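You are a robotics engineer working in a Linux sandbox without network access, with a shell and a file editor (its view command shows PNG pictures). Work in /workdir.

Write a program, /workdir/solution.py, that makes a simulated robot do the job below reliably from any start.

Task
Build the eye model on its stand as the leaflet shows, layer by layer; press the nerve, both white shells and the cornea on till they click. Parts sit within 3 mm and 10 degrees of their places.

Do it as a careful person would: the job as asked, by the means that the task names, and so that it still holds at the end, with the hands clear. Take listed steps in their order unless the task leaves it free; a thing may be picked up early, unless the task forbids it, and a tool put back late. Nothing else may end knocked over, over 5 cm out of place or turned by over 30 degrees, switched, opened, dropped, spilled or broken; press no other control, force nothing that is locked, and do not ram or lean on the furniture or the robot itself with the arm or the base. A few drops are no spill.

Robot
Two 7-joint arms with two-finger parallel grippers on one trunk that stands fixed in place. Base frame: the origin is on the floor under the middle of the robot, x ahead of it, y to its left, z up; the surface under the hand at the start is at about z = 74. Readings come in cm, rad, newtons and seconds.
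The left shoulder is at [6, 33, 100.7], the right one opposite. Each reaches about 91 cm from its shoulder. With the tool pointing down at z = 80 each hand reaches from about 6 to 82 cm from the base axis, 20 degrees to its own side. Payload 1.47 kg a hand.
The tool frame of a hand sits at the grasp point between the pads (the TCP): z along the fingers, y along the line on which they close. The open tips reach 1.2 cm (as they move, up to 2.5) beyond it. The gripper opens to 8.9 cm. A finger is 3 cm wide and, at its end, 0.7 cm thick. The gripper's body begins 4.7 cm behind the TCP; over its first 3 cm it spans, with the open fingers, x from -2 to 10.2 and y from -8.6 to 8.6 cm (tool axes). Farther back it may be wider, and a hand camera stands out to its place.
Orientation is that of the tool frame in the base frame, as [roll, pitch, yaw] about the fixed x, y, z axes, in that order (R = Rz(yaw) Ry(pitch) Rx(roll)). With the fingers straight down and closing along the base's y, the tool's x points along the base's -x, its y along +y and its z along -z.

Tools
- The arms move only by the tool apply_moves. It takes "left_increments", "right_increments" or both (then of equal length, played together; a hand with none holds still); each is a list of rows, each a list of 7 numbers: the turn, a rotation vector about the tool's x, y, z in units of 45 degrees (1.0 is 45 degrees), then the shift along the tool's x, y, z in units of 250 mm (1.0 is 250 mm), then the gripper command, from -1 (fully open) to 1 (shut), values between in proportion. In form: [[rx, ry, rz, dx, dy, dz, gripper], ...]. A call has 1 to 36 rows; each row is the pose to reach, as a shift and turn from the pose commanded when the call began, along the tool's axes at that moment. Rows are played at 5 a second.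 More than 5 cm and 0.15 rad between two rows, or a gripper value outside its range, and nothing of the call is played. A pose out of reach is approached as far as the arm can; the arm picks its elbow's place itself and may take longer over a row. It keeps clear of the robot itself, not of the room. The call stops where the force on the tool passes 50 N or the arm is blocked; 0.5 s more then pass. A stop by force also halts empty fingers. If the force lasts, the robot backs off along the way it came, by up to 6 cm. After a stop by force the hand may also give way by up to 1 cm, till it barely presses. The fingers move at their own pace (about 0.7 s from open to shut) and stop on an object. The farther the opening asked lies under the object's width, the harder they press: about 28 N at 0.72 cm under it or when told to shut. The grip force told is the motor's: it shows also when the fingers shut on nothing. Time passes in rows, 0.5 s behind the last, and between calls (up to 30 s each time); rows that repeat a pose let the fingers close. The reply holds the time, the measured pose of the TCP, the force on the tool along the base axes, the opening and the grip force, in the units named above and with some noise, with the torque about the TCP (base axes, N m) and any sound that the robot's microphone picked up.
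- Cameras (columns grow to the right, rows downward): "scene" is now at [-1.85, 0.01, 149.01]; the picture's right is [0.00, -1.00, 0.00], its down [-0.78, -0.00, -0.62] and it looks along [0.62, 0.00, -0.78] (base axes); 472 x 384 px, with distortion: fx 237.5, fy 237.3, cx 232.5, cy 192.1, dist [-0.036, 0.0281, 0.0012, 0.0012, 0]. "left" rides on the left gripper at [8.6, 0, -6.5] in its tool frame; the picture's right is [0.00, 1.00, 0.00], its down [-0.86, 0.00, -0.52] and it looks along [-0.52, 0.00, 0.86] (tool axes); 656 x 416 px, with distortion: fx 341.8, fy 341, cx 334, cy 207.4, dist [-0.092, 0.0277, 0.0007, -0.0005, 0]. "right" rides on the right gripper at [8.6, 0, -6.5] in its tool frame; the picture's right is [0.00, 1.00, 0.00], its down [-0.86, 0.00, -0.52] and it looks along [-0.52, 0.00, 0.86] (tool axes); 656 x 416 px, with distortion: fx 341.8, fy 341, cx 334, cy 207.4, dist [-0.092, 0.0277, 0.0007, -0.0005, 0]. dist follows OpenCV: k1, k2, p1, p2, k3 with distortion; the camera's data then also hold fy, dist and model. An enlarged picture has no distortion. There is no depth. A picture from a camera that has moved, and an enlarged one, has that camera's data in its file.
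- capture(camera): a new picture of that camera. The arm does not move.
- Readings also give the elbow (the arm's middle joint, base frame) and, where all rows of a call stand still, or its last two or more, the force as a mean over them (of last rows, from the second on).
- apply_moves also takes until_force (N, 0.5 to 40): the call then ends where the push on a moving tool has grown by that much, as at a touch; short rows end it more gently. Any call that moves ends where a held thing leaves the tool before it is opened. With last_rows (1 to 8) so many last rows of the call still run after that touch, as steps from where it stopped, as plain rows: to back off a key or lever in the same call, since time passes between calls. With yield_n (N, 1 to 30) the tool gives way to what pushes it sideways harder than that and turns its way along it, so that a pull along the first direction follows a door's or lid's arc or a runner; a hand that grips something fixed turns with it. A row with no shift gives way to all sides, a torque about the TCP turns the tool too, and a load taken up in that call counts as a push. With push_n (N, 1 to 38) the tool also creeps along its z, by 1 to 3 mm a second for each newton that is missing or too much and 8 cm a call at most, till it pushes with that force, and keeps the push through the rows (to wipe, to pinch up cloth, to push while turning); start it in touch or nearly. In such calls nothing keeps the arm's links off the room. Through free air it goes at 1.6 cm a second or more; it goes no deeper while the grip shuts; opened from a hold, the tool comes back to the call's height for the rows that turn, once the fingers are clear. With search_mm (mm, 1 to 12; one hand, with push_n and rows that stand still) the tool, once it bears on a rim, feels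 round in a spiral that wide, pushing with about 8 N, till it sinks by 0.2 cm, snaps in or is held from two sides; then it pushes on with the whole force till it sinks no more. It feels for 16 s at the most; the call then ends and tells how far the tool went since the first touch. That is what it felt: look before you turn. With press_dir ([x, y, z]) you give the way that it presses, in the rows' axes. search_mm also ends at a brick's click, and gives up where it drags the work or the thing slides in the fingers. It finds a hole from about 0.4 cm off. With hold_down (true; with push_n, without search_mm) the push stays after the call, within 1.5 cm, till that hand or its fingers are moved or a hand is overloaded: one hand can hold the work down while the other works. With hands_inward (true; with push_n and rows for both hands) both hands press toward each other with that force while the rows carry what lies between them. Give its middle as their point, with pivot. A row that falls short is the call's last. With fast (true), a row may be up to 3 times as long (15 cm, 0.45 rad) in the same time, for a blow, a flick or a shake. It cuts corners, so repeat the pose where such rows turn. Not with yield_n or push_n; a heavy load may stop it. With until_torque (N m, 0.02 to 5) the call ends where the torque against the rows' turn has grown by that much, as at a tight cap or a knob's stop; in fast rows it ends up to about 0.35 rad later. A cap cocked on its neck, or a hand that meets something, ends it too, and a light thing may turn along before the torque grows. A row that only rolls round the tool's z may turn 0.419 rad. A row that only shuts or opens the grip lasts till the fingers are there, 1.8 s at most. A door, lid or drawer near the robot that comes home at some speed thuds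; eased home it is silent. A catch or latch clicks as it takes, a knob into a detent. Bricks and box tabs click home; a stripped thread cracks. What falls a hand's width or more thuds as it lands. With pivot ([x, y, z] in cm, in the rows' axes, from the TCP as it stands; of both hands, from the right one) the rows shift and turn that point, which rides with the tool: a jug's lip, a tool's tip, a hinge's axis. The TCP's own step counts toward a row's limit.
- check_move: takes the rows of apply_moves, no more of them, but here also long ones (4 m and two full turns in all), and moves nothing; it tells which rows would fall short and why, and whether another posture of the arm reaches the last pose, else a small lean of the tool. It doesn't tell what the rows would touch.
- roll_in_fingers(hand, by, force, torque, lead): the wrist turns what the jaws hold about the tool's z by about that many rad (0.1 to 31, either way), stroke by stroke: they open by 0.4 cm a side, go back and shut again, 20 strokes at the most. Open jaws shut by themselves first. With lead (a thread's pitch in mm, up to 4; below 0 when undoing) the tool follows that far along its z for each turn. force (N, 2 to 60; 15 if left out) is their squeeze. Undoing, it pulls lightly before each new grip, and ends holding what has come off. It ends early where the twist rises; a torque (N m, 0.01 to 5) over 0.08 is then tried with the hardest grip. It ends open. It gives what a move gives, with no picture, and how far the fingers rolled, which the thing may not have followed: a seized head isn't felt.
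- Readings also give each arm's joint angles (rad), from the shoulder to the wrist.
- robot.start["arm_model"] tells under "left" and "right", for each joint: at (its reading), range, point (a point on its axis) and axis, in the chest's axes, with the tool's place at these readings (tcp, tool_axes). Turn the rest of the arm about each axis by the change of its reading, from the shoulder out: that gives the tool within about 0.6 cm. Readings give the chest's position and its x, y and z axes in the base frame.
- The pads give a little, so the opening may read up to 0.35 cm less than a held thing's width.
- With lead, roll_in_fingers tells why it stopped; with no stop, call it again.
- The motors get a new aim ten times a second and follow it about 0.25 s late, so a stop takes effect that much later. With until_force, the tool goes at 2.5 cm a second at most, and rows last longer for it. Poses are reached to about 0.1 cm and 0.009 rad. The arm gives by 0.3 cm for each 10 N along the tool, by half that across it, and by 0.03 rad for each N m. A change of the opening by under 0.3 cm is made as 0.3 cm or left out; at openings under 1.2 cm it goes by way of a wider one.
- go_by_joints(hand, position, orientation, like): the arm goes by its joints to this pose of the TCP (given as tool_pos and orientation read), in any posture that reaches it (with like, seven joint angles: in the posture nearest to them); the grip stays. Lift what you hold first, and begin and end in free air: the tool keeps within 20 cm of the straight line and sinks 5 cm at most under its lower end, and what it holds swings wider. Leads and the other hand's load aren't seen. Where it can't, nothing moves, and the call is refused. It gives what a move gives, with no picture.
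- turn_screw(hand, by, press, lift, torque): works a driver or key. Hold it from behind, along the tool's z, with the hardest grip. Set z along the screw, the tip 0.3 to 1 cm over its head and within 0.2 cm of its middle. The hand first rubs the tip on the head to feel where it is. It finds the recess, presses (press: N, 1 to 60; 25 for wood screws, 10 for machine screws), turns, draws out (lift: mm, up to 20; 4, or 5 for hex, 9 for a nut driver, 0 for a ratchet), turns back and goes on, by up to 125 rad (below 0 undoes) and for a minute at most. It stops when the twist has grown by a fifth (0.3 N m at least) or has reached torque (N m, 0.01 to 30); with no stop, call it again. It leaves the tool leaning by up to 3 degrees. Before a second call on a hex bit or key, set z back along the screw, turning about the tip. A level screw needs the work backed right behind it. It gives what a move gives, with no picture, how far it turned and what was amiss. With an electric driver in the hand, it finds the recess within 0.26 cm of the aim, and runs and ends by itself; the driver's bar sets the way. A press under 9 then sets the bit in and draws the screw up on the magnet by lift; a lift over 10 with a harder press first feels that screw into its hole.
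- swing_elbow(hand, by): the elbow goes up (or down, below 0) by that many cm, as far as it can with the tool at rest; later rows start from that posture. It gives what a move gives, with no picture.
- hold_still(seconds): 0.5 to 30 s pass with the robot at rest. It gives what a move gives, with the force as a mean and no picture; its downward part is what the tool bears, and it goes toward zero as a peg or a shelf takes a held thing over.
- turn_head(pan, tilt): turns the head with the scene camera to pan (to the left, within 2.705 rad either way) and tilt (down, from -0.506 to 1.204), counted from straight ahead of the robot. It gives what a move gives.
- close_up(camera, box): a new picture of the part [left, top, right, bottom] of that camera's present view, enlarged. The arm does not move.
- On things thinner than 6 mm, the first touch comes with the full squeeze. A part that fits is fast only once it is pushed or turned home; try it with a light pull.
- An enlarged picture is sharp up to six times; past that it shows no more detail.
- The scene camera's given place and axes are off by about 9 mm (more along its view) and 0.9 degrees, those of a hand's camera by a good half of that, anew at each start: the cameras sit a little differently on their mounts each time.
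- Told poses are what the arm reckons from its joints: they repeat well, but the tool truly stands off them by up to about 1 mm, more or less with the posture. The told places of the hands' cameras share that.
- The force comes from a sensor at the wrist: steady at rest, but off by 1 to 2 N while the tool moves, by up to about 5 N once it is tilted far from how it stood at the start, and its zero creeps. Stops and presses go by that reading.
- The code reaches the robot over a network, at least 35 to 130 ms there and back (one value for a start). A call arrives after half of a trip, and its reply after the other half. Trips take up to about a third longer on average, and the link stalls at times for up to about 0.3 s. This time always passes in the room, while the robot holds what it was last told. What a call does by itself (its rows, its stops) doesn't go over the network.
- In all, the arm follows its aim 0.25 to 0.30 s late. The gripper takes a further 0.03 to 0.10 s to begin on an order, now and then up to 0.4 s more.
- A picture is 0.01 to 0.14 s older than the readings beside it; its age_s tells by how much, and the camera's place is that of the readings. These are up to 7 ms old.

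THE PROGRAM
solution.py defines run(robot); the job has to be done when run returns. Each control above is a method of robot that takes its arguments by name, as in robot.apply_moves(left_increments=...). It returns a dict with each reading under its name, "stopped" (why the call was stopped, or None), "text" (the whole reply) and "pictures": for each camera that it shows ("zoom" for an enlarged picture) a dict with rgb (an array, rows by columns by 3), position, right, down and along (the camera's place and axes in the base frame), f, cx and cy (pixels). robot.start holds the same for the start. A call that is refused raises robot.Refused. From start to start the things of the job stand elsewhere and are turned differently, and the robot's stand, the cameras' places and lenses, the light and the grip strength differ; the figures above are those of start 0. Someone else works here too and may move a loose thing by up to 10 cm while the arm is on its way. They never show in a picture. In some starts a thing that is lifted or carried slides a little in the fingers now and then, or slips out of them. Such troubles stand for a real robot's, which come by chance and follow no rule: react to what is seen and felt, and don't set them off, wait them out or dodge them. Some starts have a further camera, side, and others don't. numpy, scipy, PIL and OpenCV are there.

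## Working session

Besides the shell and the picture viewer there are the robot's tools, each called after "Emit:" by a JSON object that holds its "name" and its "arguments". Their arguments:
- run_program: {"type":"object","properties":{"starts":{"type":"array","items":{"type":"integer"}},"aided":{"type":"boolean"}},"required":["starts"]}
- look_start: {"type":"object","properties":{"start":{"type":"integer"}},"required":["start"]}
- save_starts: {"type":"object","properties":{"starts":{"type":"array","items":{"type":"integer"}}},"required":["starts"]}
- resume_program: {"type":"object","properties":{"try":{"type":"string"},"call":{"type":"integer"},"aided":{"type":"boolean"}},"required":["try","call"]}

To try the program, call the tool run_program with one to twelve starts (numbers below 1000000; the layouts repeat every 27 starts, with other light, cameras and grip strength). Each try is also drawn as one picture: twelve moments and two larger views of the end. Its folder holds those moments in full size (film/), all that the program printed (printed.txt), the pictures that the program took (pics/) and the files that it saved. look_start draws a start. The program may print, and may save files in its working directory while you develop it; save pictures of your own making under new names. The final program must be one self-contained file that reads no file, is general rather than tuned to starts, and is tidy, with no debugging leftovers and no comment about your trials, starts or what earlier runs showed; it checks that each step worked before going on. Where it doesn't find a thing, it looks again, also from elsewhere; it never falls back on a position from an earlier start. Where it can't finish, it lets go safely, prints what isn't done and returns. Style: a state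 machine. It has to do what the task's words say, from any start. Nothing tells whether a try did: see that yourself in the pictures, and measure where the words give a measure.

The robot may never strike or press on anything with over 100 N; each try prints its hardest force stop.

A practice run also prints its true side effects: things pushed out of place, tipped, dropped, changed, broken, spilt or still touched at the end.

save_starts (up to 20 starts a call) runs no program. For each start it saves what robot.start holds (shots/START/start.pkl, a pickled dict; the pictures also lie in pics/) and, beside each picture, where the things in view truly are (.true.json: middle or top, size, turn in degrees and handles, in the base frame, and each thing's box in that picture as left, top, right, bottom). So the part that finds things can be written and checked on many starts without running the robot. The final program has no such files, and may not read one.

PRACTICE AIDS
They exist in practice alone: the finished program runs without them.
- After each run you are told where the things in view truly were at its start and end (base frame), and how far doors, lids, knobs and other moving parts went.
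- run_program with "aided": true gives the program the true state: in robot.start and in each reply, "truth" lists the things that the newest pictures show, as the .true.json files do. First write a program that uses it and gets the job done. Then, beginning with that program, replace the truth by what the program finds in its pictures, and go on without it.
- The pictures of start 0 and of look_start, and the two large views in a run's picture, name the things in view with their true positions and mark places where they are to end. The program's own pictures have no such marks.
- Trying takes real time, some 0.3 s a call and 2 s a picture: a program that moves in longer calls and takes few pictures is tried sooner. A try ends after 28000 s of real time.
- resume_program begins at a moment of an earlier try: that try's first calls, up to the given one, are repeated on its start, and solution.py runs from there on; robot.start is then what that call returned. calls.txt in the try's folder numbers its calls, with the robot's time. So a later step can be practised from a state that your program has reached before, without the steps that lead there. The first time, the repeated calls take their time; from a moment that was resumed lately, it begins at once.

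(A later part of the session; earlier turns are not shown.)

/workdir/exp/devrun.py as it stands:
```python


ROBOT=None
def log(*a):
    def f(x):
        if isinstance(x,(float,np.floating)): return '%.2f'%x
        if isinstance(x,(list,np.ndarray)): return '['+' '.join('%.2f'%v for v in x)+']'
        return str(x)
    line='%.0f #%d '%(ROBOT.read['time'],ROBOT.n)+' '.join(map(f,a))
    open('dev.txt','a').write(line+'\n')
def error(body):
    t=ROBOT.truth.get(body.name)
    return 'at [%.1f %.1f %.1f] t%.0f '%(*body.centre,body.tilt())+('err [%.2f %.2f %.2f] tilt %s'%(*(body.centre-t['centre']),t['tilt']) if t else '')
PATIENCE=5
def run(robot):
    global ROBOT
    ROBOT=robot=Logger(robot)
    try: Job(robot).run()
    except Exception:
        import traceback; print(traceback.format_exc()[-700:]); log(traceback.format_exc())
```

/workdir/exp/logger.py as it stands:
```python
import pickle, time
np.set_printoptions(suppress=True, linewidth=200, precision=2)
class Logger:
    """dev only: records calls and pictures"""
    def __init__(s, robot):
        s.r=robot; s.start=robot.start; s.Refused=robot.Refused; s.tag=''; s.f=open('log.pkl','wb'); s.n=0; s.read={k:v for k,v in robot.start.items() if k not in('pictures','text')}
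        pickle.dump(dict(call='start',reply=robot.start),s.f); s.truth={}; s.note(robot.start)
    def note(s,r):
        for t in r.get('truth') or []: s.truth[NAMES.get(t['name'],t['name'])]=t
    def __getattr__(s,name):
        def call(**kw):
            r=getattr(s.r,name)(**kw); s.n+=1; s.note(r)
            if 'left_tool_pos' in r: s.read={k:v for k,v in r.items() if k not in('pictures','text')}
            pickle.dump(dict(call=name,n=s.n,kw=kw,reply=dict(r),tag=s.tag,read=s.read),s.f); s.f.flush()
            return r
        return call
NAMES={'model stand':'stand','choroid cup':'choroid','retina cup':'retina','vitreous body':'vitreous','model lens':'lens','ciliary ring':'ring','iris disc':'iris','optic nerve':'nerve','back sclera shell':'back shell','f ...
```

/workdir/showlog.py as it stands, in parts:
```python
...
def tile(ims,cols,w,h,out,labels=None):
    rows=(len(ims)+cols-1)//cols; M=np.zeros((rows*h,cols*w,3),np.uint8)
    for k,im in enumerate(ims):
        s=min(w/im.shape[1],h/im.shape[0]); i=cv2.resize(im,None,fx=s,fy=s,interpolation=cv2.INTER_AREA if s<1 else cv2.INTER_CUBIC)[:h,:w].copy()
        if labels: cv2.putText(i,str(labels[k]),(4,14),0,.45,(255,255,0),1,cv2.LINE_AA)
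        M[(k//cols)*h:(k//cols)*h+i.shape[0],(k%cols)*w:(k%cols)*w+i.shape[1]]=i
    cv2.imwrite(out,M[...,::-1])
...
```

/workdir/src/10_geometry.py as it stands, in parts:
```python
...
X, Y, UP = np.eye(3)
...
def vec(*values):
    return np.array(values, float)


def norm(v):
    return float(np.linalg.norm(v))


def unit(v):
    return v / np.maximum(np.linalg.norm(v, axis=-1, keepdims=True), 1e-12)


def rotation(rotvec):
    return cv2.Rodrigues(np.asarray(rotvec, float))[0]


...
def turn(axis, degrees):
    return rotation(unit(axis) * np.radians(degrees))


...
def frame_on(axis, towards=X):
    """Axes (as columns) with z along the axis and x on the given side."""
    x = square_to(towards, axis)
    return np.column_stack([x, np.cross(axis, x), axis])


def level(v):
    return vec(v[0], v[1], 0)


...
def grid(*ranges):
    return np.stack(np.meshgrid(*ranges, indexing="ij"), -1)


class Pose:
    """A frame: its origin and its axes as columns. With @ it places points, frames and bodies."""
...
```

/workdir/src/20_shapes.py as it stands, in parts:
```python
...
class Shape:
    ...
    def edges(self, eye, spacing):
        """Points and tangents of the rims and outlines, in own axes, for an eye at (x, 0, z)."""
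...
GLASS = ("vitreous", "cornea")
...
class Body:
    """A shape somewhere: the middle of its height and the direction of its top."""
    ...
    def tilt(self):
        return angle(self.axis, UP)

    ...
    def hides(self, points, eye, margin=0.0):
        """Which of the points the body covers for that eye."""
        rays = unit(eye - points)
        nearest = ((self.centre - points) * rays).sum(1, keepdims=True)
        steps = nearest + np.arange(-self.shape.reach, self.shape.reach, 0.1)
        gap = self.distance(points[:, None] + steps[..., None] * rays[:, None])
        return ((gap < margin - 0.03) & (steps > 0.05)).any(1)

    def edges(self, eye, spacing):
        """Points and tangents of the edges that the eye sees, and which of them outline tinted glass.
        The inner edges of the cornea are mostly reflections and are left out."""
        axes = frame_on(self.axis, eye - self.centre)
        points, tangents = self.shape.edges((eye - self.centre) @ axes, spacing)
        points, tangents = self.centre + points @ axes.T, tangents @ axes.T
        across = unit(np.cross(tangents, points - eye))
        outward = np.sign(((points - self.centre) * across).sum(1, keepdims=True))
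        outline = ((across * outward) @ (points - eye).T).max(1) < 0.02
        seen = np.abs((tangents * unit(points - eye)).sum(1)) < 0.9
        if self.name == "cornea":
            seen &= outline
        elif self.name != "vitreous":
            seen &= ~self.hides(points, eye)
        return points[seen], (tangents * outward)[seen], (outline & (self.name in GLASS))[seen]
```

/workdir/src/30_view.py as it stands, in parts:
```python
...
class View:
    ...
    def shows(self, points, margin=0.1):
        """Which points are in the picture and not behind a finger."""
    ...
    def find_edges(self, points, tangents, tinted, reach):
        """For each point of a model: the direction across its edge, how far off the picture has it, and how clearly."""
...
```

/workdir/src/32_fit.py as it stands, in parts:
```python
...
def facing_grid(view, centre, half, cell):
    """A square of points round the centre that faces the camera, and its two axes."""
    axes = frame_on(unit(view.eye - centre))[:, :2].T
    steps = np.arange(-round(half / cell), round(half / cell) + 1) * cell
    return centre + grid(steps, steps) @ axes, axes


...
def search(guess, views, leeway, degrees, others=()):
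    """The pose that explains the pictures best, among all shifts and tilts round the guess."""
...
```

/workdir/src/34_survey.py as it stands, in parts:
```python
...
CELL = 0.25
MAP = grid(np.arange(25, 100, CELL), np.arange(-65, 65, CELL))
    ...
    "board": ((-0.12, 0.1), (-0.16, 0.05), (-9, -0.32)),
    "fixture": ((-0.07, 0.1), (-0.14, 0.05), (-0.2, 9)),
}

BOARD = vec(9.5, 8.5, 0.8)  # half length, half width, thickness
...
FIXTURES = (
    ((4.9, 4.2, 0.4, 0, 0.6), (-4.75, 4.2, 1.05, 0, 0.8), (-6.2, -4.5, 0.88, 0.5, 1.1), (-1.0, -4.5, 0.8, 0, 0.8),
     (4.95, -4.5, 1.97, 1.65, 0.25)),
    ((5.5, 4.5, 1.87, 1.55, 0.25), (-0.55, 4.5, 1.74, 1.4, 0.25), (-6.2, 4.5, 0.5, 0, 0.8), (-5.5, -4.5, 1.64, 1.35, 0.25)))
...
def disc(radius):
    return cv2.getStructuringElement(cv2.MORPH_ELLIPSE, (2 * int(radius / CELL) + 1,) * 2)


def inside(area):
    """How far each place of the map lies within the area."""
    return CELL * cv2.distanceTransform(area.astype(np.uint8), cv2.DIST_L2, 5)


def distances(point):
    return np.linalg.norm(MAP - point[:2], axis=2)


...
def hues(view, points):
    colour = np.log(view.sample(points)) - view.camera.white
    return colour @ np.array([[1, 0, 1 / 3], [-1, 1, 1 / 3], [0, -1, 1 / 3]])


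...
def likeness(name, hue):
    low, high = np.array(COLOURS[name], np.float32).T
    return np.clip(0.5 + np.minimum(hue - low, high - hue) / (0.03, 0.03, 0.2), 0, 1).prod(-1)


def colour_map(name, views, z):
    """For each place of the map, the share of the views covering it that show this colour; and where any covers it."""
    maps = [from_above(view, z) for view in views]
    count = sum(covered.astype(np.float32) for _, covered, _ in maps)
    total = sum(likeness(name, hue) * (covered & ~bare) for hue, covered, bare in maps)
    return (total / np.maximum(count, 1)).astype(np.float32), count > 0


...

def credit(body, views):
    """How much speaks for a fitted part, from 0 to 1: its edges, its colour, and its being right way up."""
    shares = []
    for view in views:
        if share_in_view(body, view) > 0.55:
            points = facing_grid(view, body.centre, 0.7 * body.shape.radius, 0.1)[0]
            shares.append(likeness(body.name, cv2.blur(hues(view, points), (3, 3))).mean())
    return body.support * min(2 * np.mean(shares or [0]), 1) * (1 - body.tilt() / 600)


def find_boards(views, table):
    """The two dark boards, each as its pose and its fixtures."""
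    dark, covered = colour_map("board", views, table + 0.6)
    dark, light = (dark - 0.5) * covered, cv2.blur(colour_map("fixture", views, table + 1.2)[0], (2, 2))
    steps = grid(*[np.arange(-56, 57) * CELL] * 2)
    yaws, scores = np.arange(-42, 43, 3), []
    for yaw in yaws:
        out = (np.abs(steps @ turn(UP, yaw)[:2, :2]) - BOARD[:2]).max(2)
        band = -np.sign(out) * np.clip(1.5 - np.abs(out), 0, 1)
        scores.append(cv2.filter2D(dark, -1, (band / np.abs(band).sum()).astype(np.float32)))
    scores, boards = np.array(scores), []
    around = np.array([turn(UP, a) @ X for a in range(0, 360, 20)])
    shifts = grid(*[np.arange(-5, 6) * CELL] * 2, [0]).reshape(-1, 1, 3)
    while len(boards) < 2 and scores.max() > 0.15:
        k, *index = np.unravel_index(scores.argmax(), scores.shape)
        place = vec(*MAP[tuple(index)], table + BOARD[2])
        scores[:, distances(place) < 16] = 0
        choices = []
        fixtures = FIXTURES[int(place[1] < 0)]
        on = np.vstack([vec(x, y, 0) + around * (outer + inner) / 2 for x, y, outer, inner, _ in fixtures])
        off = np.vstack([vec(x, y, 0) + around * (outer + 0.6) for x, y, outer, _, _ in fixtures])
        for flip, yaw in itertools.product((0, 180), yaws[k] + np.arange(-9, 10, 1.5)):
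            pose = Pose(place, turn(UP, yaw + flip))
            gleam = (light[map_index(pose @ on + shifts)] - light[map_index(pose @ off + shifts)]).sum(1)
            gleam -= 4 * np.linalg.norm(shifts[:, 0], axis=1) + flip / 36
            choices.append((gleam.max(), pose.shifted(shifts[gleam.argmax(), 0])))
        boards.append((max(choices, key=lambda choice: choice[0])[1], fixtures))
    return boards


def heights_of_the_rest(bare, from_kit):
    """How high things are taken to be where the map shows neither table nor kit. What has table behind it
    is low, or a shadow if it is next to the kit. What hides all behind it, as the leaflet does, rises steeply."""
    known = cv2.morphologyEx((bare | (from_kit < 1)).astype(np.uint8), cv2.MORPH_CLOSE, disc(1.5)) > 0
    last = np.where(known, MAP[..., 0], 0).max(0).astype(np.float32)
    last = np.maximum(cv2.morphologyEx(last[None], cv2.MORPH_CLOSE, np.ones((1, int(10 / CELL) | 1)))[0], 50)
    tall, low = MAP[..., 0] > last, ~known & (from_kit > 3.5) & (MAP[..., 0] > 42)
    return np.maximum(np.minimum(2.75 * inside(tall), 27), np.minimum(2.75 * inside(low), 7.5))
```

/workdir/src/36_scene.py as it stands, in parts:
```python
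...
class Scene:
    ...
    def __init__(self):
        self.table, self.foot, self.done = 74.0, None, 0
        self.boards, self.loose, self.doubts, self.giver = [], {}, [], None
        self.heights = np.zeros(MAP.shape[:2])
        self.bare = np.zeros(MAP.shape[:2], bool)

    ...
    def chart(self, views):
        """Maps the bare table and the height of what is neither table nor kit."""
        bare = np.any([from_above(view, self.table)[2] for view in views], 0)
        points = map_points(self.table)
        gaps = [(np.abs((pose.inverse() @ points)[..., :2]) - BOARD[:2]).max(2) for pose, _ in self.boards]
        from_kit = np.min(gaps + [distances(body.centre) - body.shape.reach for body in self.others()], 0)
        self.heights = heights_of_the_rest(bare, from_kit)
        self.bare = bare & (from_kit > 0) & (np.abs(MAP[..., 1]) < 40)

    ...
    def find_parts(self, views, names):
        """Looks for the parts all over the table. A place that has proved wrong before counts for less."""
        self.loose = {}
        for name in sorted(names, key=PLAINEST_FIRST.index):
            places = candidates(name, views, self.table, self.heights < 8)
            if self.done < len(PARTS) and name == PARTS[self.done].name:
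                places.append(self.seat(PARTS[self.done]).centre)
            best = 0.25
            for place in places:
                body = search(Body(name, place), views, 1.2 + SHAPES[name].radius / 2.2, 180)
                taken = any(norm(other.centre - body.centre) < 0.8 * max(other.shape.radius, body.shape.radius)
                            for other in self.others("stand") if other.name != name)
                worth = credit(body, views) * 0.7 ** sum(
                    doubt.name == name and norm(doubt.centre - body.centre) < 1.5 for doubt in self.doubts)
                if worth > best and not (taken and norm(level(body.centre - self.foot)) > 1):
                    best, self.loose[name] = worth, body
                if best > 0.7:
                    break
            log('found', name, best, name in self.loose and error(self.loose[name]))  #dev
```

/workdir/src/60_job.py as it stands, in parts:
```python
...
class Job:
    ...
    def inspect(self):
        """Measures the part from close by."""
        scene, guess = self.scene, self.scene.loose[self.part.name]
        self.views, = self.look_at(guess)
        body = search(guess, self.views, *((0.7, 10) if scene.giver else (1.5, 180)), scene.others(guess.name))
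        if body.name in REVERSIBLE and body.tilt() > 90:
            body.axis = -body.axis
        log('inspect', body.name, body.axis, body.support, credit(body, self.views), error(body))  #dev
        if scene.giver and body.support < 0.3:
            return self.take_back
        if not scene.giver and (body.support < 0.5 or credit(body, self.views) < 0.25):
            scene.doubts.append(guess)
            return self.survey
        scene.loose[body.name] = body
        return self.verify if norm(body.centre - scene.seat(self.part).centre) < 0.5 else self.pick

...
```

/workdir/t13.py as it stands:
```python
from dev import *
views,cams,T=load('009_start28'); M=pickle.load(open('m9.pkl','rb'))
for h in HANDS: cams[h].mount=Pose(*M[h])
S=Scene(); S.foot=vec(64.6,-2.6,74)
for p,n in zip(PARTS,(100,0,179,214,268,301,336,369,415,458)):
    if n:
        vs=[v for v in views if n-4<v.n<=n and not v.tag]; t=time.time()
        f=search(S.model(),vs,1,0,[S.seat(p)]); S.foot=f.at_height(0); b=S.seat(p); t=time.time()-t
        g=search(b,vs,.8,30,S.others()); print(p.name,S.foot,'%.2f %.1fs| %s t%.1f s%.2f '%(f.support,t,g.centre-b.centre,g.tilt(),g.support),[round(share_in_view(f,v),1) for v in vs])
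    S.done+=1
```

```bash
cd /workdir; cat > ed.py <<'E'
def sub(f,a,b):
    f='/workdir/src/'+[x for x in __import__('os').listdir('/workdir/src') if x.startswith(str(f))][0] if isinstance(f,int) else f
    s=open(f).read(); assert s.count(a)==1,(f,a,s.count(a)); open(f,'w').write(s.replace(a,b))
def between(f,a,b,new):
    f='/workdir/src/'+[x for x in __import__('os').listdir('/workdir/src') if x.startswith(str(f))][0]
    s=open(f).read(); assert s.count(a)==1,(a,s.count(a)); i=s.index(a); j=s.index(b,i+1) if b else len(s); open(f,'w').write(s[:i]+new+s[j:])
E
python - <<'E'
from ed import *
sub(20,'''            seen &= ~self.hides(points, eye)
        return points[seen], (tangents * outward)[seen], (outline & (self.name in GLASS))[seen]
''','''            seen &= ~self.hides(points, eye)
        cells = unit(points - eye) @ frame_on(unit(self.centre - eye))[:, :2] * norm(self.centre - eye) / (0.6 * spacing)
        seen = np.flatnonzero(seen)
        seen = seen[np.unique(np.round(cells[seen]) @ (1, 1j), return_index=True)[1]]
        return points[seen], (tangents * outward)[seen], (outline & (self.name in GLASS))[seen]
''')
sub(20,'''        The inner edges of the cornea are mostly reflections and are left out."""''','''        Edges that lie behind each other count once. The cornea's inner ones are lost in reflections."""''')
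between(34,'def credit(','def heights_of_the_rest','''def credit(body, views):
    """How much speaks for a fitted part, from 0 to 1: its edges, how fully it is seen, its colour, and its being upright."""
    shown, shares = [0.0], []
    for view in views:
        shown.append(view.shows(body.edges(view.eye, 0.2)[0]).mean())
        if shown[-1] > 0.55:
            points = facing_grid(view, body.centre, 0.7 * body.shape.radius, 0.1)[0]
            shares.append(likeness(body.name, cv2.blur(hues(view, points), (3, 3))).mean())
    return body.support * min(max(shown) / 0.8, 1) * min(2 * np.mean(shares or [0]), 1) * (1 - body.tilt() / 600)


def fit_board(pose, views):
    """Moves the board till its outline lies on edges of the pictures."""
    for reach in (1.5, 1.2, 0.9, 0.6, 0.4, 0.3):
        normal, wish = np.diag([1.0, 1.0, 100.0]), np.zeros(3)
        for view, (k, sign) in itertools.product(views, itertools.product((0, 1), (1, -1))):
            out, along = sign * pose.axes[:, k], pose.axes[:, 1 - k]
            middle = pose.at + out * BOARD[k]
            middle -= UP * BOARD[2] * ((view.eye - middle) @ out > 0)
            points = middle + np.linspace(-0.9, 0.9, 21)[:, None] * along * BOARD[1 - k]
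            points = points[view.shows(points, 0.3)]
            if len(points):
                across, miss, clearness = view.find_edges(points, np.tile(along, (len(points), 1)), False, reach)
                slopes = np.column_stack([across[:, :2], np.cross(points - pose.at, across)[:, 2]])
                weighted = slopes.T * clearness / (1 + (3 * miss / reach) ** 2) / 0.3 ** 2
                normal, wish = normal + weighted @ slopes, wish + weighted @ miss
        step = np.linalg.solve(normal, wish)
        pose = Pose(pose.at + level(step), rotation(UP * step[2]) @ pose.axes)
    return pose


def find_boards(views, table):
    """The two dark boards, each as its pose and its fixtures."""
    dark, covered = colour_map("board", views, table + 0.6)
    steps = grid(*[np.arange(-56, 57) * CELL] * 2)
    yaws, scores = np.arange(-42, 43, 3), []
    for yaw in yaws:
        out = (np.abs(steps @ turn(UP, yaw)[:2, :2]) - BOARD[:2]).max(2)
        band = -np.sign(out) * np.clip(1.5 - np.abs(out), 0, 1)
        scores.append(cv2.filter2D((dark - 0.5) * covered, -1, (band / np.abs(band).sum()).astype(np.float32)))
    scores, boards = np.array(scores), []
    while len(boards) < 2 and scores.max() > 0.15:
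        k, *index = np.unravel_index(scores.argmax(), scores.shape)
        place = vec(*MAP[tuple(index)], table + BOARD[2])
        scores[:, distances(place) < 16] = 0
        boards.append((fit_board(Pose(place, turn(UP, yaws[k])), views), FIXTURES[int(place[1] < 0)]))
    return boards


''')
sub(34,'''    "fixture": ((-0.07, 0.1), (-0.14, 0.05), (-0.2, 9)),
''','')
between(34,'def heights_of_the_rest',None,'''def heights_of_the_rest(bare, from_kit):
    """How high things are taken to be where the map shows neither table nor kit, as two maps. What hides all
    behind it, as the leaflet does, rises steeply. What has table behind it is low, or a shadow if next to the kit."""
    known = cv2.morphologyEx((bare | (from_kit < 1)).astype(np.uint8), cv2.MORPH_CLOSE, disc(1.5)) > 0
    last = np.where(known, MAP[..., 0], 0).max(0).astype(np.float32)
    last = np.maximum(cv2.morphologyEx(last[None], cv2.MORPH_CLOSE, np.ones((1, int(10 / CELL) | 1)))[0], 50)
    tall, low = MAP[..., 0] > last, ~known & (from_kit > 3.5) & (MAP[..., 0] > 42)
    return np.minimum(2.75 * inside(tall), 27), np.minimum(2.75 * inside(low), 7.5)


''')
sub(36,'''        self.heights = heights_of_the_rest(bare, from_kit)
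''','''        tall, low = heights_of_the_rest(bare, from_kit)
        self.heights, self.in_front = np.maximum(tall, low), tall < 3
''')
sub(36,'self.bare = np.zeros(MAP.shape[:2], bool)','self.bare = self.in_front = np.zeros(MAP.shape[:2], bool)')
sub(36,'self.heights < 8)','self.in_front)')
sub(60,'''        if scene.giver and body.support < 0.3:
            return self.take_back
        if not scene.giver and (body.support < 0.5 or credit(body, self.views) < 0.25):
''','''        if scene.giver and body.support < 0.3:
            return self.take_back
        mistaken = body.name == "back shell" and search(Body("front shell", body.centre), self.views, 1.5, 180).merit > body.merit
        if not scene.giver and (mistaken or body.support < 0.5 or credit(body, self.views) < 0.25):
''')
E
(OMP_NUM_THREADS=1 python t14.py 0 > /tmp/a0 2>&1 & OMP_NUM_THREADS=1 python t14.py 1 > /tmp/a1 2>&1; wait); cat /tmp/a0 /tmp/a1; python t13.py | cut -c1-100
```

```text
27 stand 0.2|B 0.3 0|B 0.2 -0|ner t90 c4 l7 r82 h1.2 pr0 10s 7s
29 stand 0.2|B 0.2 0|B 0.5 -4|ner t90 c3 l0 r90 h0.9 pr0|ret t38 c32 l1 r38 h4.0 pr0 16s 6s
31 stand 0.1|B 0.1 0|B 1.5 0|ner t88 c28 l2 r90 h2.5 pr0 12s 9s
34 stand 0.3|vitreous ERR 0.8|B 0.1 0|B 0.2 0|ner t90 c27 l0 r90 h2.5 pr0|bac t45 c19 l7 r52 p6 pr0 10s 8s
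37 stand 0.0|B 0.0 -0|B 0.1 -0|ner t90 c3 l0 r90 h0.9 pr0|bac t55 c17 l15 r45 p6 pr0 11s 6s
39 stand 0.2|ring ERR 0.8|B 0.3 -0|B 0.1 0|ner t90 c1 l0 r90 h0.9 pr0|fro t0 c17 l0 r0 p0 pr0 9s 6s
28 stand 0.2|B 0.2 -0|B 0.2 1|ner t90 c3 l0 r90 h0.9 pr0|fro t0 c32 l0 r0 p0 pr0 10s 6s
30 stand 0.1|cornea ERR 0.8|B 0.1 -0|B 0.0 -0|ner t90 c3 l0 r90 h0.9 pr0 10s 6s
32 stand 0.2|B 0.3 0|B 0.0 1|ner t90 c4 l0 r90 h0.9 pr0|cho t27 c12 l20 r7 p5 pr0 11s 8s
36 stand 0.2|back shell ERR 1.0|B 0.2 0|B 0.1 0|ner t90 c5 l0 r90 h0.9 pr0|ret t32 c29 l36 r53 p12 pr0|vit t13 c11 l13 r0 p8 pr0|fro t0 c11 l0 r0 p2 pr0 14s 11s
38 stand 0.3|B 0.1 -0|B 0.3 0|ner t89 c11 l16 r105 h0.3 pr0|cor t35 c54 l20 r15 p3 pr0 10s 7s
40 stand 0.0|B 0.1 -0|B 0.5 -1|ner t114 c3 l17 r97 h0.6 pr0|ret t4 c10 l4 r8 p5 pr0 11s 7s
nerve [64.71 -2.49 73.92] 0.94 0.2s| [ 0.03 -0.04 -0.01] t0.2 s0.83  [0.8, 0.8]
choroid [64.54 -2.65 73.94] 0.80 0.4s| [ 0.02 -0.05  0.11] t0.2 s0.84  [0.8, 0.8]
retina [64.75 -2.51 73.95] 0.81 0.5s| [ 0.04 -0.03  0.01] t0.1 s0.92  [0.7, 0.8]
vitreous [64.74 -2.48 73.99] 0.81 0.5s| [ 0.08 -0.04 -0.08] t0.2 s0.92  [0.6, 0.7]
lens [64.74 -2.47 73.98] 0.81 0.4s| [ 0.11 -0.08 -0.1 ] t0.4 s0.95  [0.4, 0.4]
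ring [64.58 -2.64 74.07] 0.60 0.4s| [0.02 0.05 0.01] t0.3 s0.83  [0.5, 0.4]
iris [64.54 -2.67 74.06] 0.66 0.6s| [ 0.11  0.1  -0.03] t0.4 s0.86  [0.4, 0.4]
front shell [64.88 -2.45 74.32] 0.34 0.6s| [-0.11 -0.06 -0.34] t0.2 s0.91  [0.8, 0.8]
cornea [64.77 -2.51 73.94] 0.95 0.6s| [ 0.01 -0.04 -0.02] t1.0 s0.80  [0.5, 0.5]
```

```bash
cd /workdir && cat build.sh && wc -l src/*.py exp/logger.py exp/devrun.py && ls runs
```

```text
#!/bin/bash
# build.sh [extra files]: concatenates the sources (or the given list) into solution.py
cd /workdir; cat "$@" > solution.py; python -m py_compile solution.py && wc -l solution.py
   98 src/10_geometry.py
  183 src/20_shapes.py
  103 src/30_view.py
  198 src/32_fit.py
  169 src/34_survey.py
  142 src/36_scene.py
  202 src/40_hand.py
  216 src/50_plan.py
  429 src/60_job.py
   18 exp/logger.py
   20 exp/devrun.py
 1778 total
002_start0
003_start0
004_start6
004_start8
005_start27
005_start28
005_start29
005_start30
005_start31
005_start32
005_start34
005_start36
005_start37
005_start38
005_start39
005_start40
006_start27
006_start28
007_start27
007_start29
008_start27
008_start28
009_start28
```

```bash
cd /workdir && cat src/10_*.py src/20_*.py src/30_*.py
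```

```text
import collections
import functools
import heapq
import itertools

import cv2
import numpy as np
from scipy.spatial.transform import Rotation

# ---------------------------------------------------------------- geometry (cm, base frame)

X, Y, UP = np.eye(3)
HANDS = ("left", "right")


def vec(*values):
    return np.array(values, float)


def norm(v):
    return float(np.linalg.norm(v))


def unit(v):
    return v / np.maximum(np.linalg.norm(v, axis=-1, keepdims=True), 1e-12)


def rotation(rotvec):
    return cv2.Rodrigues(np.asarray(rotvec, float))[0]


def rotvec(matrix):
    return Rotation.from_matrix(matrix).as_rotvec()


def turn(axis, degrees):
    return rotation(unit(axis) * np.radians(degrees))


def angle(a, b):
    return float(np.degrees(np.arccos(np.clip(unit(a) @ unit(b), -1, 1))))


def square_to(v, axis):
    """The unit vector along what is left of v across the axis."""
    rest = v - axis * (v @ axis)
    if norm(rest) < 1e-6:
        rest = np.cross(axis, X if abs(axis[0]) < 0.9 else Y)
    return unit(rest)


def swing(a, b):
    """The least rotation that takes direction a to direction b."""
    return turn(np.cross(a, square_to(b, a)), angle(a, b))


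def frame_on(axis, towards=X):
    """Axes (as columns) with z along the axis and x on the given side."""
    x = square_to(towards, axis)
    return np.column_stack([x, np.cross(axis, x), axis])


def level(v):
    return vec(v[0], v[1], 0)


def heading(v):
    return float(np.degrees(np.arctan2(v[1], v[0])))


def grid(*ranges):
    return np.stack(np.meshgrid(*ranges, indexing="ij"), -1)


class Pose:
    """A frame: its origin and its axes as columns. With @ it places points, frames and bodies."""

    def __init__(self, at=(0, 0, 0), axes=np.eye(3)):
        self.at, self.axes = np.array(at, float), np.array(axes, float)

    def __matmul__(self, other):
        if isinstance(other, np.ndarray):
            return self.at + other @ self.axes.T
        return other.placed(self)

    def placed(self, frame):
        return Pose(frame @ self.at, frame.axes @ self.axes)

    def inverse(self):
        return Pose(-self.at @ self.axes, self.axes.T)

    def shifted(self, by):
        return Pose(self.at + by, self.axes)

    def turned(self, rotate, about):
        return Pose(about + rotate @ (self.at - about), rotate @ self.axes)


# ---------------------------------------------------------------- shapes of the kit

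ARC, SOFT = "arc", "soft"


class Shape:
    """A body of revolution. Its section is a run of (radius, height) corners, along the bottom
    outward, then up and back in. ARC joins two corners by a sphere about the axis; a corner
    after SOFT shows no edge."""

    CELL = 0.02

    def __init__(self, *section):
        self.rims, self.cones, self.spheres, outline = [], [], [], []
        arc = soft = False
        for item in section:
            if item in (ARC, SOFT):
                arc, soft = arc or item == ARC, soft or item == SOFT
                continue
            r, z = item
            if outline:
                r0, z0 = outline[-1]
                if arc:
                    middle = (r * r + z * z - r0 * r0 - z0 * z0) / (2 * (z - z0))
                    radius = np.hypot(r, z - middle)
                    if z > z0:
                        self.spheres.append((radius, middle, z0, z))
                    steps = np.linspace(np.arctan2(z0 - middle, r0), np.arctan2(z - middle, r), 16)
                    outline += [(radius * np.cos(a), middle + radius * np.sin(a)) for a in steps[1:-1]]
                elif z > z0:
                    self.cones.append((r0, z0, r, z))
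            if r > 0 and not soft:
                self.rims.append((r, z))
            outline.append((r, z))
            arc = soft = False
        self._measure([np.array(outline)])

    def _measure(self, outlines):
        """Finds the sizes, and the signed distance from the surface (negative inside) over radius and height."""
        corners = np.vstack(outlines)
        self.radius, self.height = corners.max(0)
        widest = corners[corners[:, 0] > self.radius - 0.03, 1]
        self.waist = (widest.min() + widest.max()) / 2
        self.outline = corners - (0, self.height / 2)
        self.reach = float(np.hypot(*self.outline.T).max())
        size = int((self.reach + 0.5) / self.CELL)
        mask = np.zeros((2 * size + 1, 2 * size + 1), np.uint8)
        for outline, side in itertools.product(outlines, (1, -1)):
            polygon = (outline - (0, self.height / 2)) * (side, 1) / self.CELL + size
            cv2.fillPoly(mask, [np.round(polygon * 16).astype(np.int32)], 1, shift=4)
        outside = cv2.distanceTransform(1 - mask, cv2.DIST_L2, 5)
        self.depth = (outside - cv2.distanceTransform(mask, cv2.DIST_L2, 5))[:, size:] * self.CELL

    def distance(self, r, z):
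        """Signed distance of points given by radius and by height over the middle."""
        size = self.depth.shape[1] - 1
        edge = size * self.CELL
        r_in, z_in = np.minimum(r, edge), np.clip(z, -edge, edge)
        near = self.depth[(z_in / self.CELL + size + 0.5).astype(int), (r_in / self.CELL + 0.5).astype(int)]
        return np.where((r > edge) | (np.abs(z) > edge), np.maximum(near, np.hypot(r, z) - self.reach), near)

    def edges(self, eye, spacing):
        """Points and tangents of the rims and outlines, in own axes, for an eye at (x, 0, z)."""
        points, tangents, low = [], [], vec(0, 0, self.height / 2)
        eye = eye + low

        def circle(centre, radius, u, v):
            a = np.linspace(0, 2 * np.pi, max(8, int(2 * np.pi * radius / spacing)), endpoint=False)[:, None]
            return centre + radius * (np.cos(a) * u + np.sin(a) * v), np.cos(a) * v - np.sin(a) * u

        for r, z in self.rims:
            p, t = circle(UP * z, r, X, Y)
            points.append(p)
            tangents.append(t)
        for radius, middle, z0, z1 in self.spheres:
            sight = eye - UP * middle
            sine = min(radius / norm(sight), 0.99)
            p, t = circle(UP * middle + unit(sight) * radius * sine, radius * np.sqrt(1 - sine ** 2),
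                          Y, np.cross(unit(sight), Y))
            keep = (p[:, 2] > z0) & (p[:, 2] < z1)
            points.append(p[keep])
            tangents.append(t[keep])
        for r0, z0, r1, z1 in self.cones:
            cosine = (r0 + (r1 - r0) * (eye[2] - z0) / (z1 - z0)) / max(eye[0], 1e-6)
            count = int(np.hypot(r1 - r0, z1 - z0) / spacing)
            if abs(cosine) < 1 and count:
                for side in (-1, 1):
                    out = vec(cosine, side * np.sqrt(1 - cosine ** 2), 0)
                    a, b = out * r0 + UP * z0, out * r1 + UP * z1
                    points.append(a + (b - a) * (np.arange(count)[:, None] + 0.5) / count)
                    tangents.append(np.tile(unit(b - a), (count, 1)))
        return np.vstack(points) - low, np.vstack(tangents)


class Stack(Shape):
    """Shapes on one axis, each given by its name and the height of its bottom. Glass hides, but shows no edges."""

    def __init__(self, layers):
        shown = [(SHAPES[name], z) for name, z in layers if name not in GLASS]
        self.rims = [(r, z0 + z) for shape, z in shown for r, z0 in shape.rims]
        self.cones = [(r0, z0 + z, r1, z1 + z) for shape, z in shown for r0, z0, r1, z1 in shape.cones]
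        self.spheres = [(r, middle + z, z0 + z, z1 + z) for shape, z in shown for r, middle, z0, z1 in shape.spheres]
        self._measure([SHAPES[name].outline + (0, SHAPES[name].height / 2 + z) for name, z in layers])


SHAPES = {
    "stand": Shape((0, 0), (5.55, 0), (5.55, 0.97), SOFT, (5.3, 1.2), SOFT, (1.31, 1.2), (1.3, 2.4), (0.63, 2.4),
                   SOFT, (0.53, 2.27), SOFT, (0.53, 1.2), (0, 1.2)),
    "nerve": Shape((0, 0), (0.41, 0), SOFT, (0.5, 0.09), (0.5, 1.1), (0.775, 1.09), SOFT, (0.79, 1.12), SOFT, (0.79, 3.95),
                   (0.74, 4.01), SOFT, (0.4, 4.03),
                   SOFT, (0.4, 4.53), (0.33, 4.61), (0, 4.61)),
    "back shell": Shape((0, 0), (0.95, 0), (0.95, 0.61), ARC, (2.95, 3.4), (2.655, 3.4), ARC, SOFT, (1.1, 1.05),
                        (0, 1.05)),
    "choroid": Shape((0, 0), (1.11, 0), ARC, SOFT, (2.595, 2.35), (2.6, 2.665), (2.378, 2.715), SOFT, (2.37, 2.35),
                     ARC, SOFT, (1.1, 0.3), (0, 0.3)),
    "retina": Shape((0, 0), (1.03, 0), ARC, SOFT, (2.295, 2.05), (2.295, 2.665), (2.056, 2.725), SOFT, (2.06, 2.05),
                    ARC, SOFT, (1.0, 0.3), (0, 0.3)),
    "vitreous": Shape((0, 0), (0.9, 0), ARC, (1.7, 2.75), SOFT, (1.1, 2.75), ARC, (0, 2.5)),
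    "lens": Shape((0, 0), ARC, (1.055, 0.26), (1.055, 0.66), ARC, (0, 0.93)),
    "ring": Shape((1.1, 0), (1.73, 0), (1.73, 0.9), (1.49, 0.9), (1.46, 0.65), (1.1, 0.65)),
    "iris": Shape((0.51, 0), (1.378, 0), (1.378, 0.4), (0.51, 0.4)),
    "front shell": Shape((2.655, 0), (2.955, 0), ARC, (1.345, 2.63), (1.35, 2.3), ARC, SOFT, (2.655, 0)),
    "cornea": Shape((0, 0), (1.28, 0), SOFT, (1.31, 0.3), (1.457, 0.3), (1.457, 0.7), ARC, (0, 1.36)),
}
GLASS = ("vitreous", "cornea")
REVERSIBLE = ("lens", "iris")


class Body:
    """A shape somewhere: the middle of its height and the direction of its top."""

    def __init__(self, name, centre, axis=UP):
        self.name, self.shape = name, SHAPES[name]
        self.centre, self.axis = np.array(centre, float), unit(np.array(axis, float))
        self.support = self.merit = 0.0

    def placed(self, frame):
        return Body(self.name, frame @ self.centre, frame.axes @ self.axis)

    def at_height(self, z):
        """The point of the axis that lies z over the body's bottom."""
        return self.centre + self.axis * (z - self.shape.height / 2)

    def tilt(self):
        return angle(self.axis, UP)

    def lowest(self):
        r, z = self.shape.outline.T
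        return self.centre[2] + float(np.min(z * self.axis[2] - r * np.hypot(*self.axis[:2])))

    def distance(self, points):
        offset = points - self.centre
        z = offset @ self.axis
        return self.shape.distance(np.sqrt(np.maximum((offset ** 2).sum(-1) - z * z, 0)), z)

    def hides(self, points, eye, margin=0.0):
        """Which of the points the body covers for that eye."""
        rays = unit(eye - points)
        nearest = ((self.centre - points) * rays).sum(1, keepdims=True)
        steps = nearest + np.arange(-self.shape.reach, self.shape.reach, 0.1)
        gap = self.distance(points[:, None] + steps[..., None] * rays[:, None])
        return ((gap < margin - 0.03) & (steps > 0.05)).any(1)

    def edges(self, eye, spacing):
        """Points and tangents of the edges that the eye sees, and which of them outline tinted glass.
        Edges that lie behind each other count once. The cornea's inner ones are lost in reflections."""
        axes = frame_on(self.axis, eye - self.centre)
        points, tangents = self.shape.edges((eye - self.centre) @ axes, spacing)
        points, tangents = self.centre + points @ axes.T, tangents @ axes.T
        across = unit(np.cross(tangents, points - eye))
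        outward = np.sign(((points - self.centre) * across).sum(1, keepdims=True))
        outline = ((across * outward) @ (points - eye).T).max(1) < 0.02
        seen = np.abs((tangents * unit(points - eye)).sum(1)) < 0.9
        if self.name == "cornea":
            seen &= outline
        elif self.name != "vitreous":
            seen &= ~self.hides(points, eye)
        cells = unit(points - eye) @ frame_on(unit(self.centre - eye))[:, :2] * norm(self.centre - eye) / (0.6 * spacing)
        seen = np.flatnonzero(seen)
        seen = seen[np.unique(np.round(cells[seen]) @ (1, 1j), return_index=True)[1]]
        return points[seen], (tangents * outward)[seen], (outline & (self.name in GLASS))[seen]


# ---------------------------------------------------------------- pictures

CAMERA = Pose((8.6, 0, -6.5), np.column_stack([Y, unit(vec(-0.8564, 0, -0.5163)), unit(vec(-0.5163, 0, 0.8564))]))
WIDEST = 8.88
PAD = 1.5  # half of a finger's width
GLASS_TINT = vec(-5.0, 3.5, 1.5)  # weights on log red, green and blue


def tip_depth(opening):
    """How far the fingertips reach beyond the TCP; they swing on an arc."""
    return np.sqrt(30.25 - (opening / 2 - 0.9) ** 2) - 3.0


def finger_thickness(behind_tip):
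    return np.interp(behind_tip, (0, 1.0, 2.2, 3.8, 6.0), (0.7, 0.75, 1.35, 1.5, 3.5))


class Camera:
    """Where a hand's camera sits in the frame of the fingers, and what it shows for the bare table."""

    def __init__(self):
        self.mount = CAMERA
        self.white = None
        self.calibrated = False


class View:
    """A picture, with the pose and the opening of the hand that took it, and what it holds in the way."""

    def __init__(self, picture, camera, opening, held=None):
        u, _, vt = np.linalg.svd(np.column_stack([picture["right"], picture["down"], picture["along"]]))
        self.tool = Pose(picture["position"], u @ vt) @ CAMERA.inverse()
        self.camera, self.opening, self.held, self.maps = camera, opening, held, {}
        self.focal = vec(picture["f"], picture.get("fy", picture["f"]))
        self.middle = vec(picture["cx"], picture["cy"])
        self.lens = picture.get("dist")
        self.image = cv2.GaussianBlur(picture["rgb"].astype(np.float32), (0, 0), 0.7) + 14
        self.size = vec(*self.image.shape[1::-1])

    @property
    def eye(self):
        return self.tool @ self.camera.mount.at

    def pixel_at(self, point):
        """The width of a pixel, in cm, at that point."""
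        return norm(point - self.eye) / self.focal[0]

    def project(self, points):
        seen = (self.tool @ self.camera.mount).inverse() @ points
        flat = np.clip(seen[..., :2] / np.maximum(seen[..., 2:], 0.1), -3, 3)
        if self.lens is not None:
            k1, k2, p1, p2 = self.lens[:4]
            r2, xy = (flat ** 2).sum(-1, keepdims=True), flat[..., :1] * flat[..., 1:]
            skew = 2 * xy * (p1, p2) + (r2 + 2 * flat ** 2) * (p2, p1)
            flat = flat * (1 + k1 * r2 + k2 * r2 ** 2) + skew
        return flat * self.focal + self.middle

    def sample(self, points):
        """The colours at a two-dimensional array of points."""
        pixels = self.project(points).astype(np.float32)
        return cv2.remap(self.image, pixels, None, cv2.INTER_LINEAR, borderMode=cv2.BORDER_REPLICATE)

    def frames(self, points):
        pixels = self.project(points)
        return ((pixels > 2) & (pixels < self.size - 3)).all(-1)

    def shows(self, points, margin=0.1):
        """Which points are in the picture and not behind a finger."""
        eye = self.camera.mount.at
        rays = self.tool.inverse() @ points - eye
        clear = self.frames(points)
        if self.held:
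            clear &= np.linalg.norm(np.cross(unit(rays), self.held.centre - eye), axis=-1) > self.held.shape.reach
        for x in np.linspace(-PAD - margin, PAD + margin, 7):
            part = (x - eye[0]) / np.minimum(rays[..., 0], -1e-6)
            out = np.abs(eye[1] + part * rays[..., 1]) - self.opening / 2
            behind = tip_depth(self.opening) - eye[2] - part * rays[..., 2]
            clear &= ~((part < 1) & (behind > -margin) & (out > -margin) & (out < finger_thickness(behind) + margin))
        return clear

    def find_edges(self, points, tangents, tinted, reach):
        """For each point of a model: the direction across its edge, how far off the picture has it, and how clearly."""
        across = unit(np.cross(tangents, points - self.eye))
        pixel = self.pixel_at(points.mean(0))
        reach = max(reach, 3 * pixel)
        steps = np.linspace(-reach, reach, 2 * int(min(reach / pixel, 16)) + 5)
        line = points[:, None] + steps[:, None] * across[:, None]
        side = tangents[:, None] * max(0.03, pixel)
        profile = sum(self.sample(line + k * side) for k in (-1, 0, 1))
        profile /= profile.mean(1, keepdims=True)
        rise = np.linalg.norm(profile[:, :-2] - profile[:, 2:], axis=2)
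        if np.any(tinted):
            tint = cv2.GaussianBlur(np.log(profile) @ GLASS_TINT, (5, 1), 0.8)
            rise[tinted] = np.maximum(tint[:, :-2] - tint[:, 2:], 0)[tinted]
        peaks = (rise[:, 1:-1] >= rise[:, 2:]) & (rise[:, 1:-1] > rise[:, :-2])
        merit = peaks * rise[:, 1:-1] * np.exp(-2 * (steps[2:-2] / reach) ** 2)
        best, each = merit.argmax(1), np.arange(len(points))
        before, top, after = (rise[each, best + k] for k in range(3))
        between = np.clip(0.5 * (before - after) / np.minimum(before - 2 * top + after, -1e-9), -1, 1)
        clearness = (merit.max(1) > 0) * top ** 2 / (top ** 2 + 0.07 ** 2)
        return across, steps[best + 2] + between * (steps[1] - steps[0]), clearness
```

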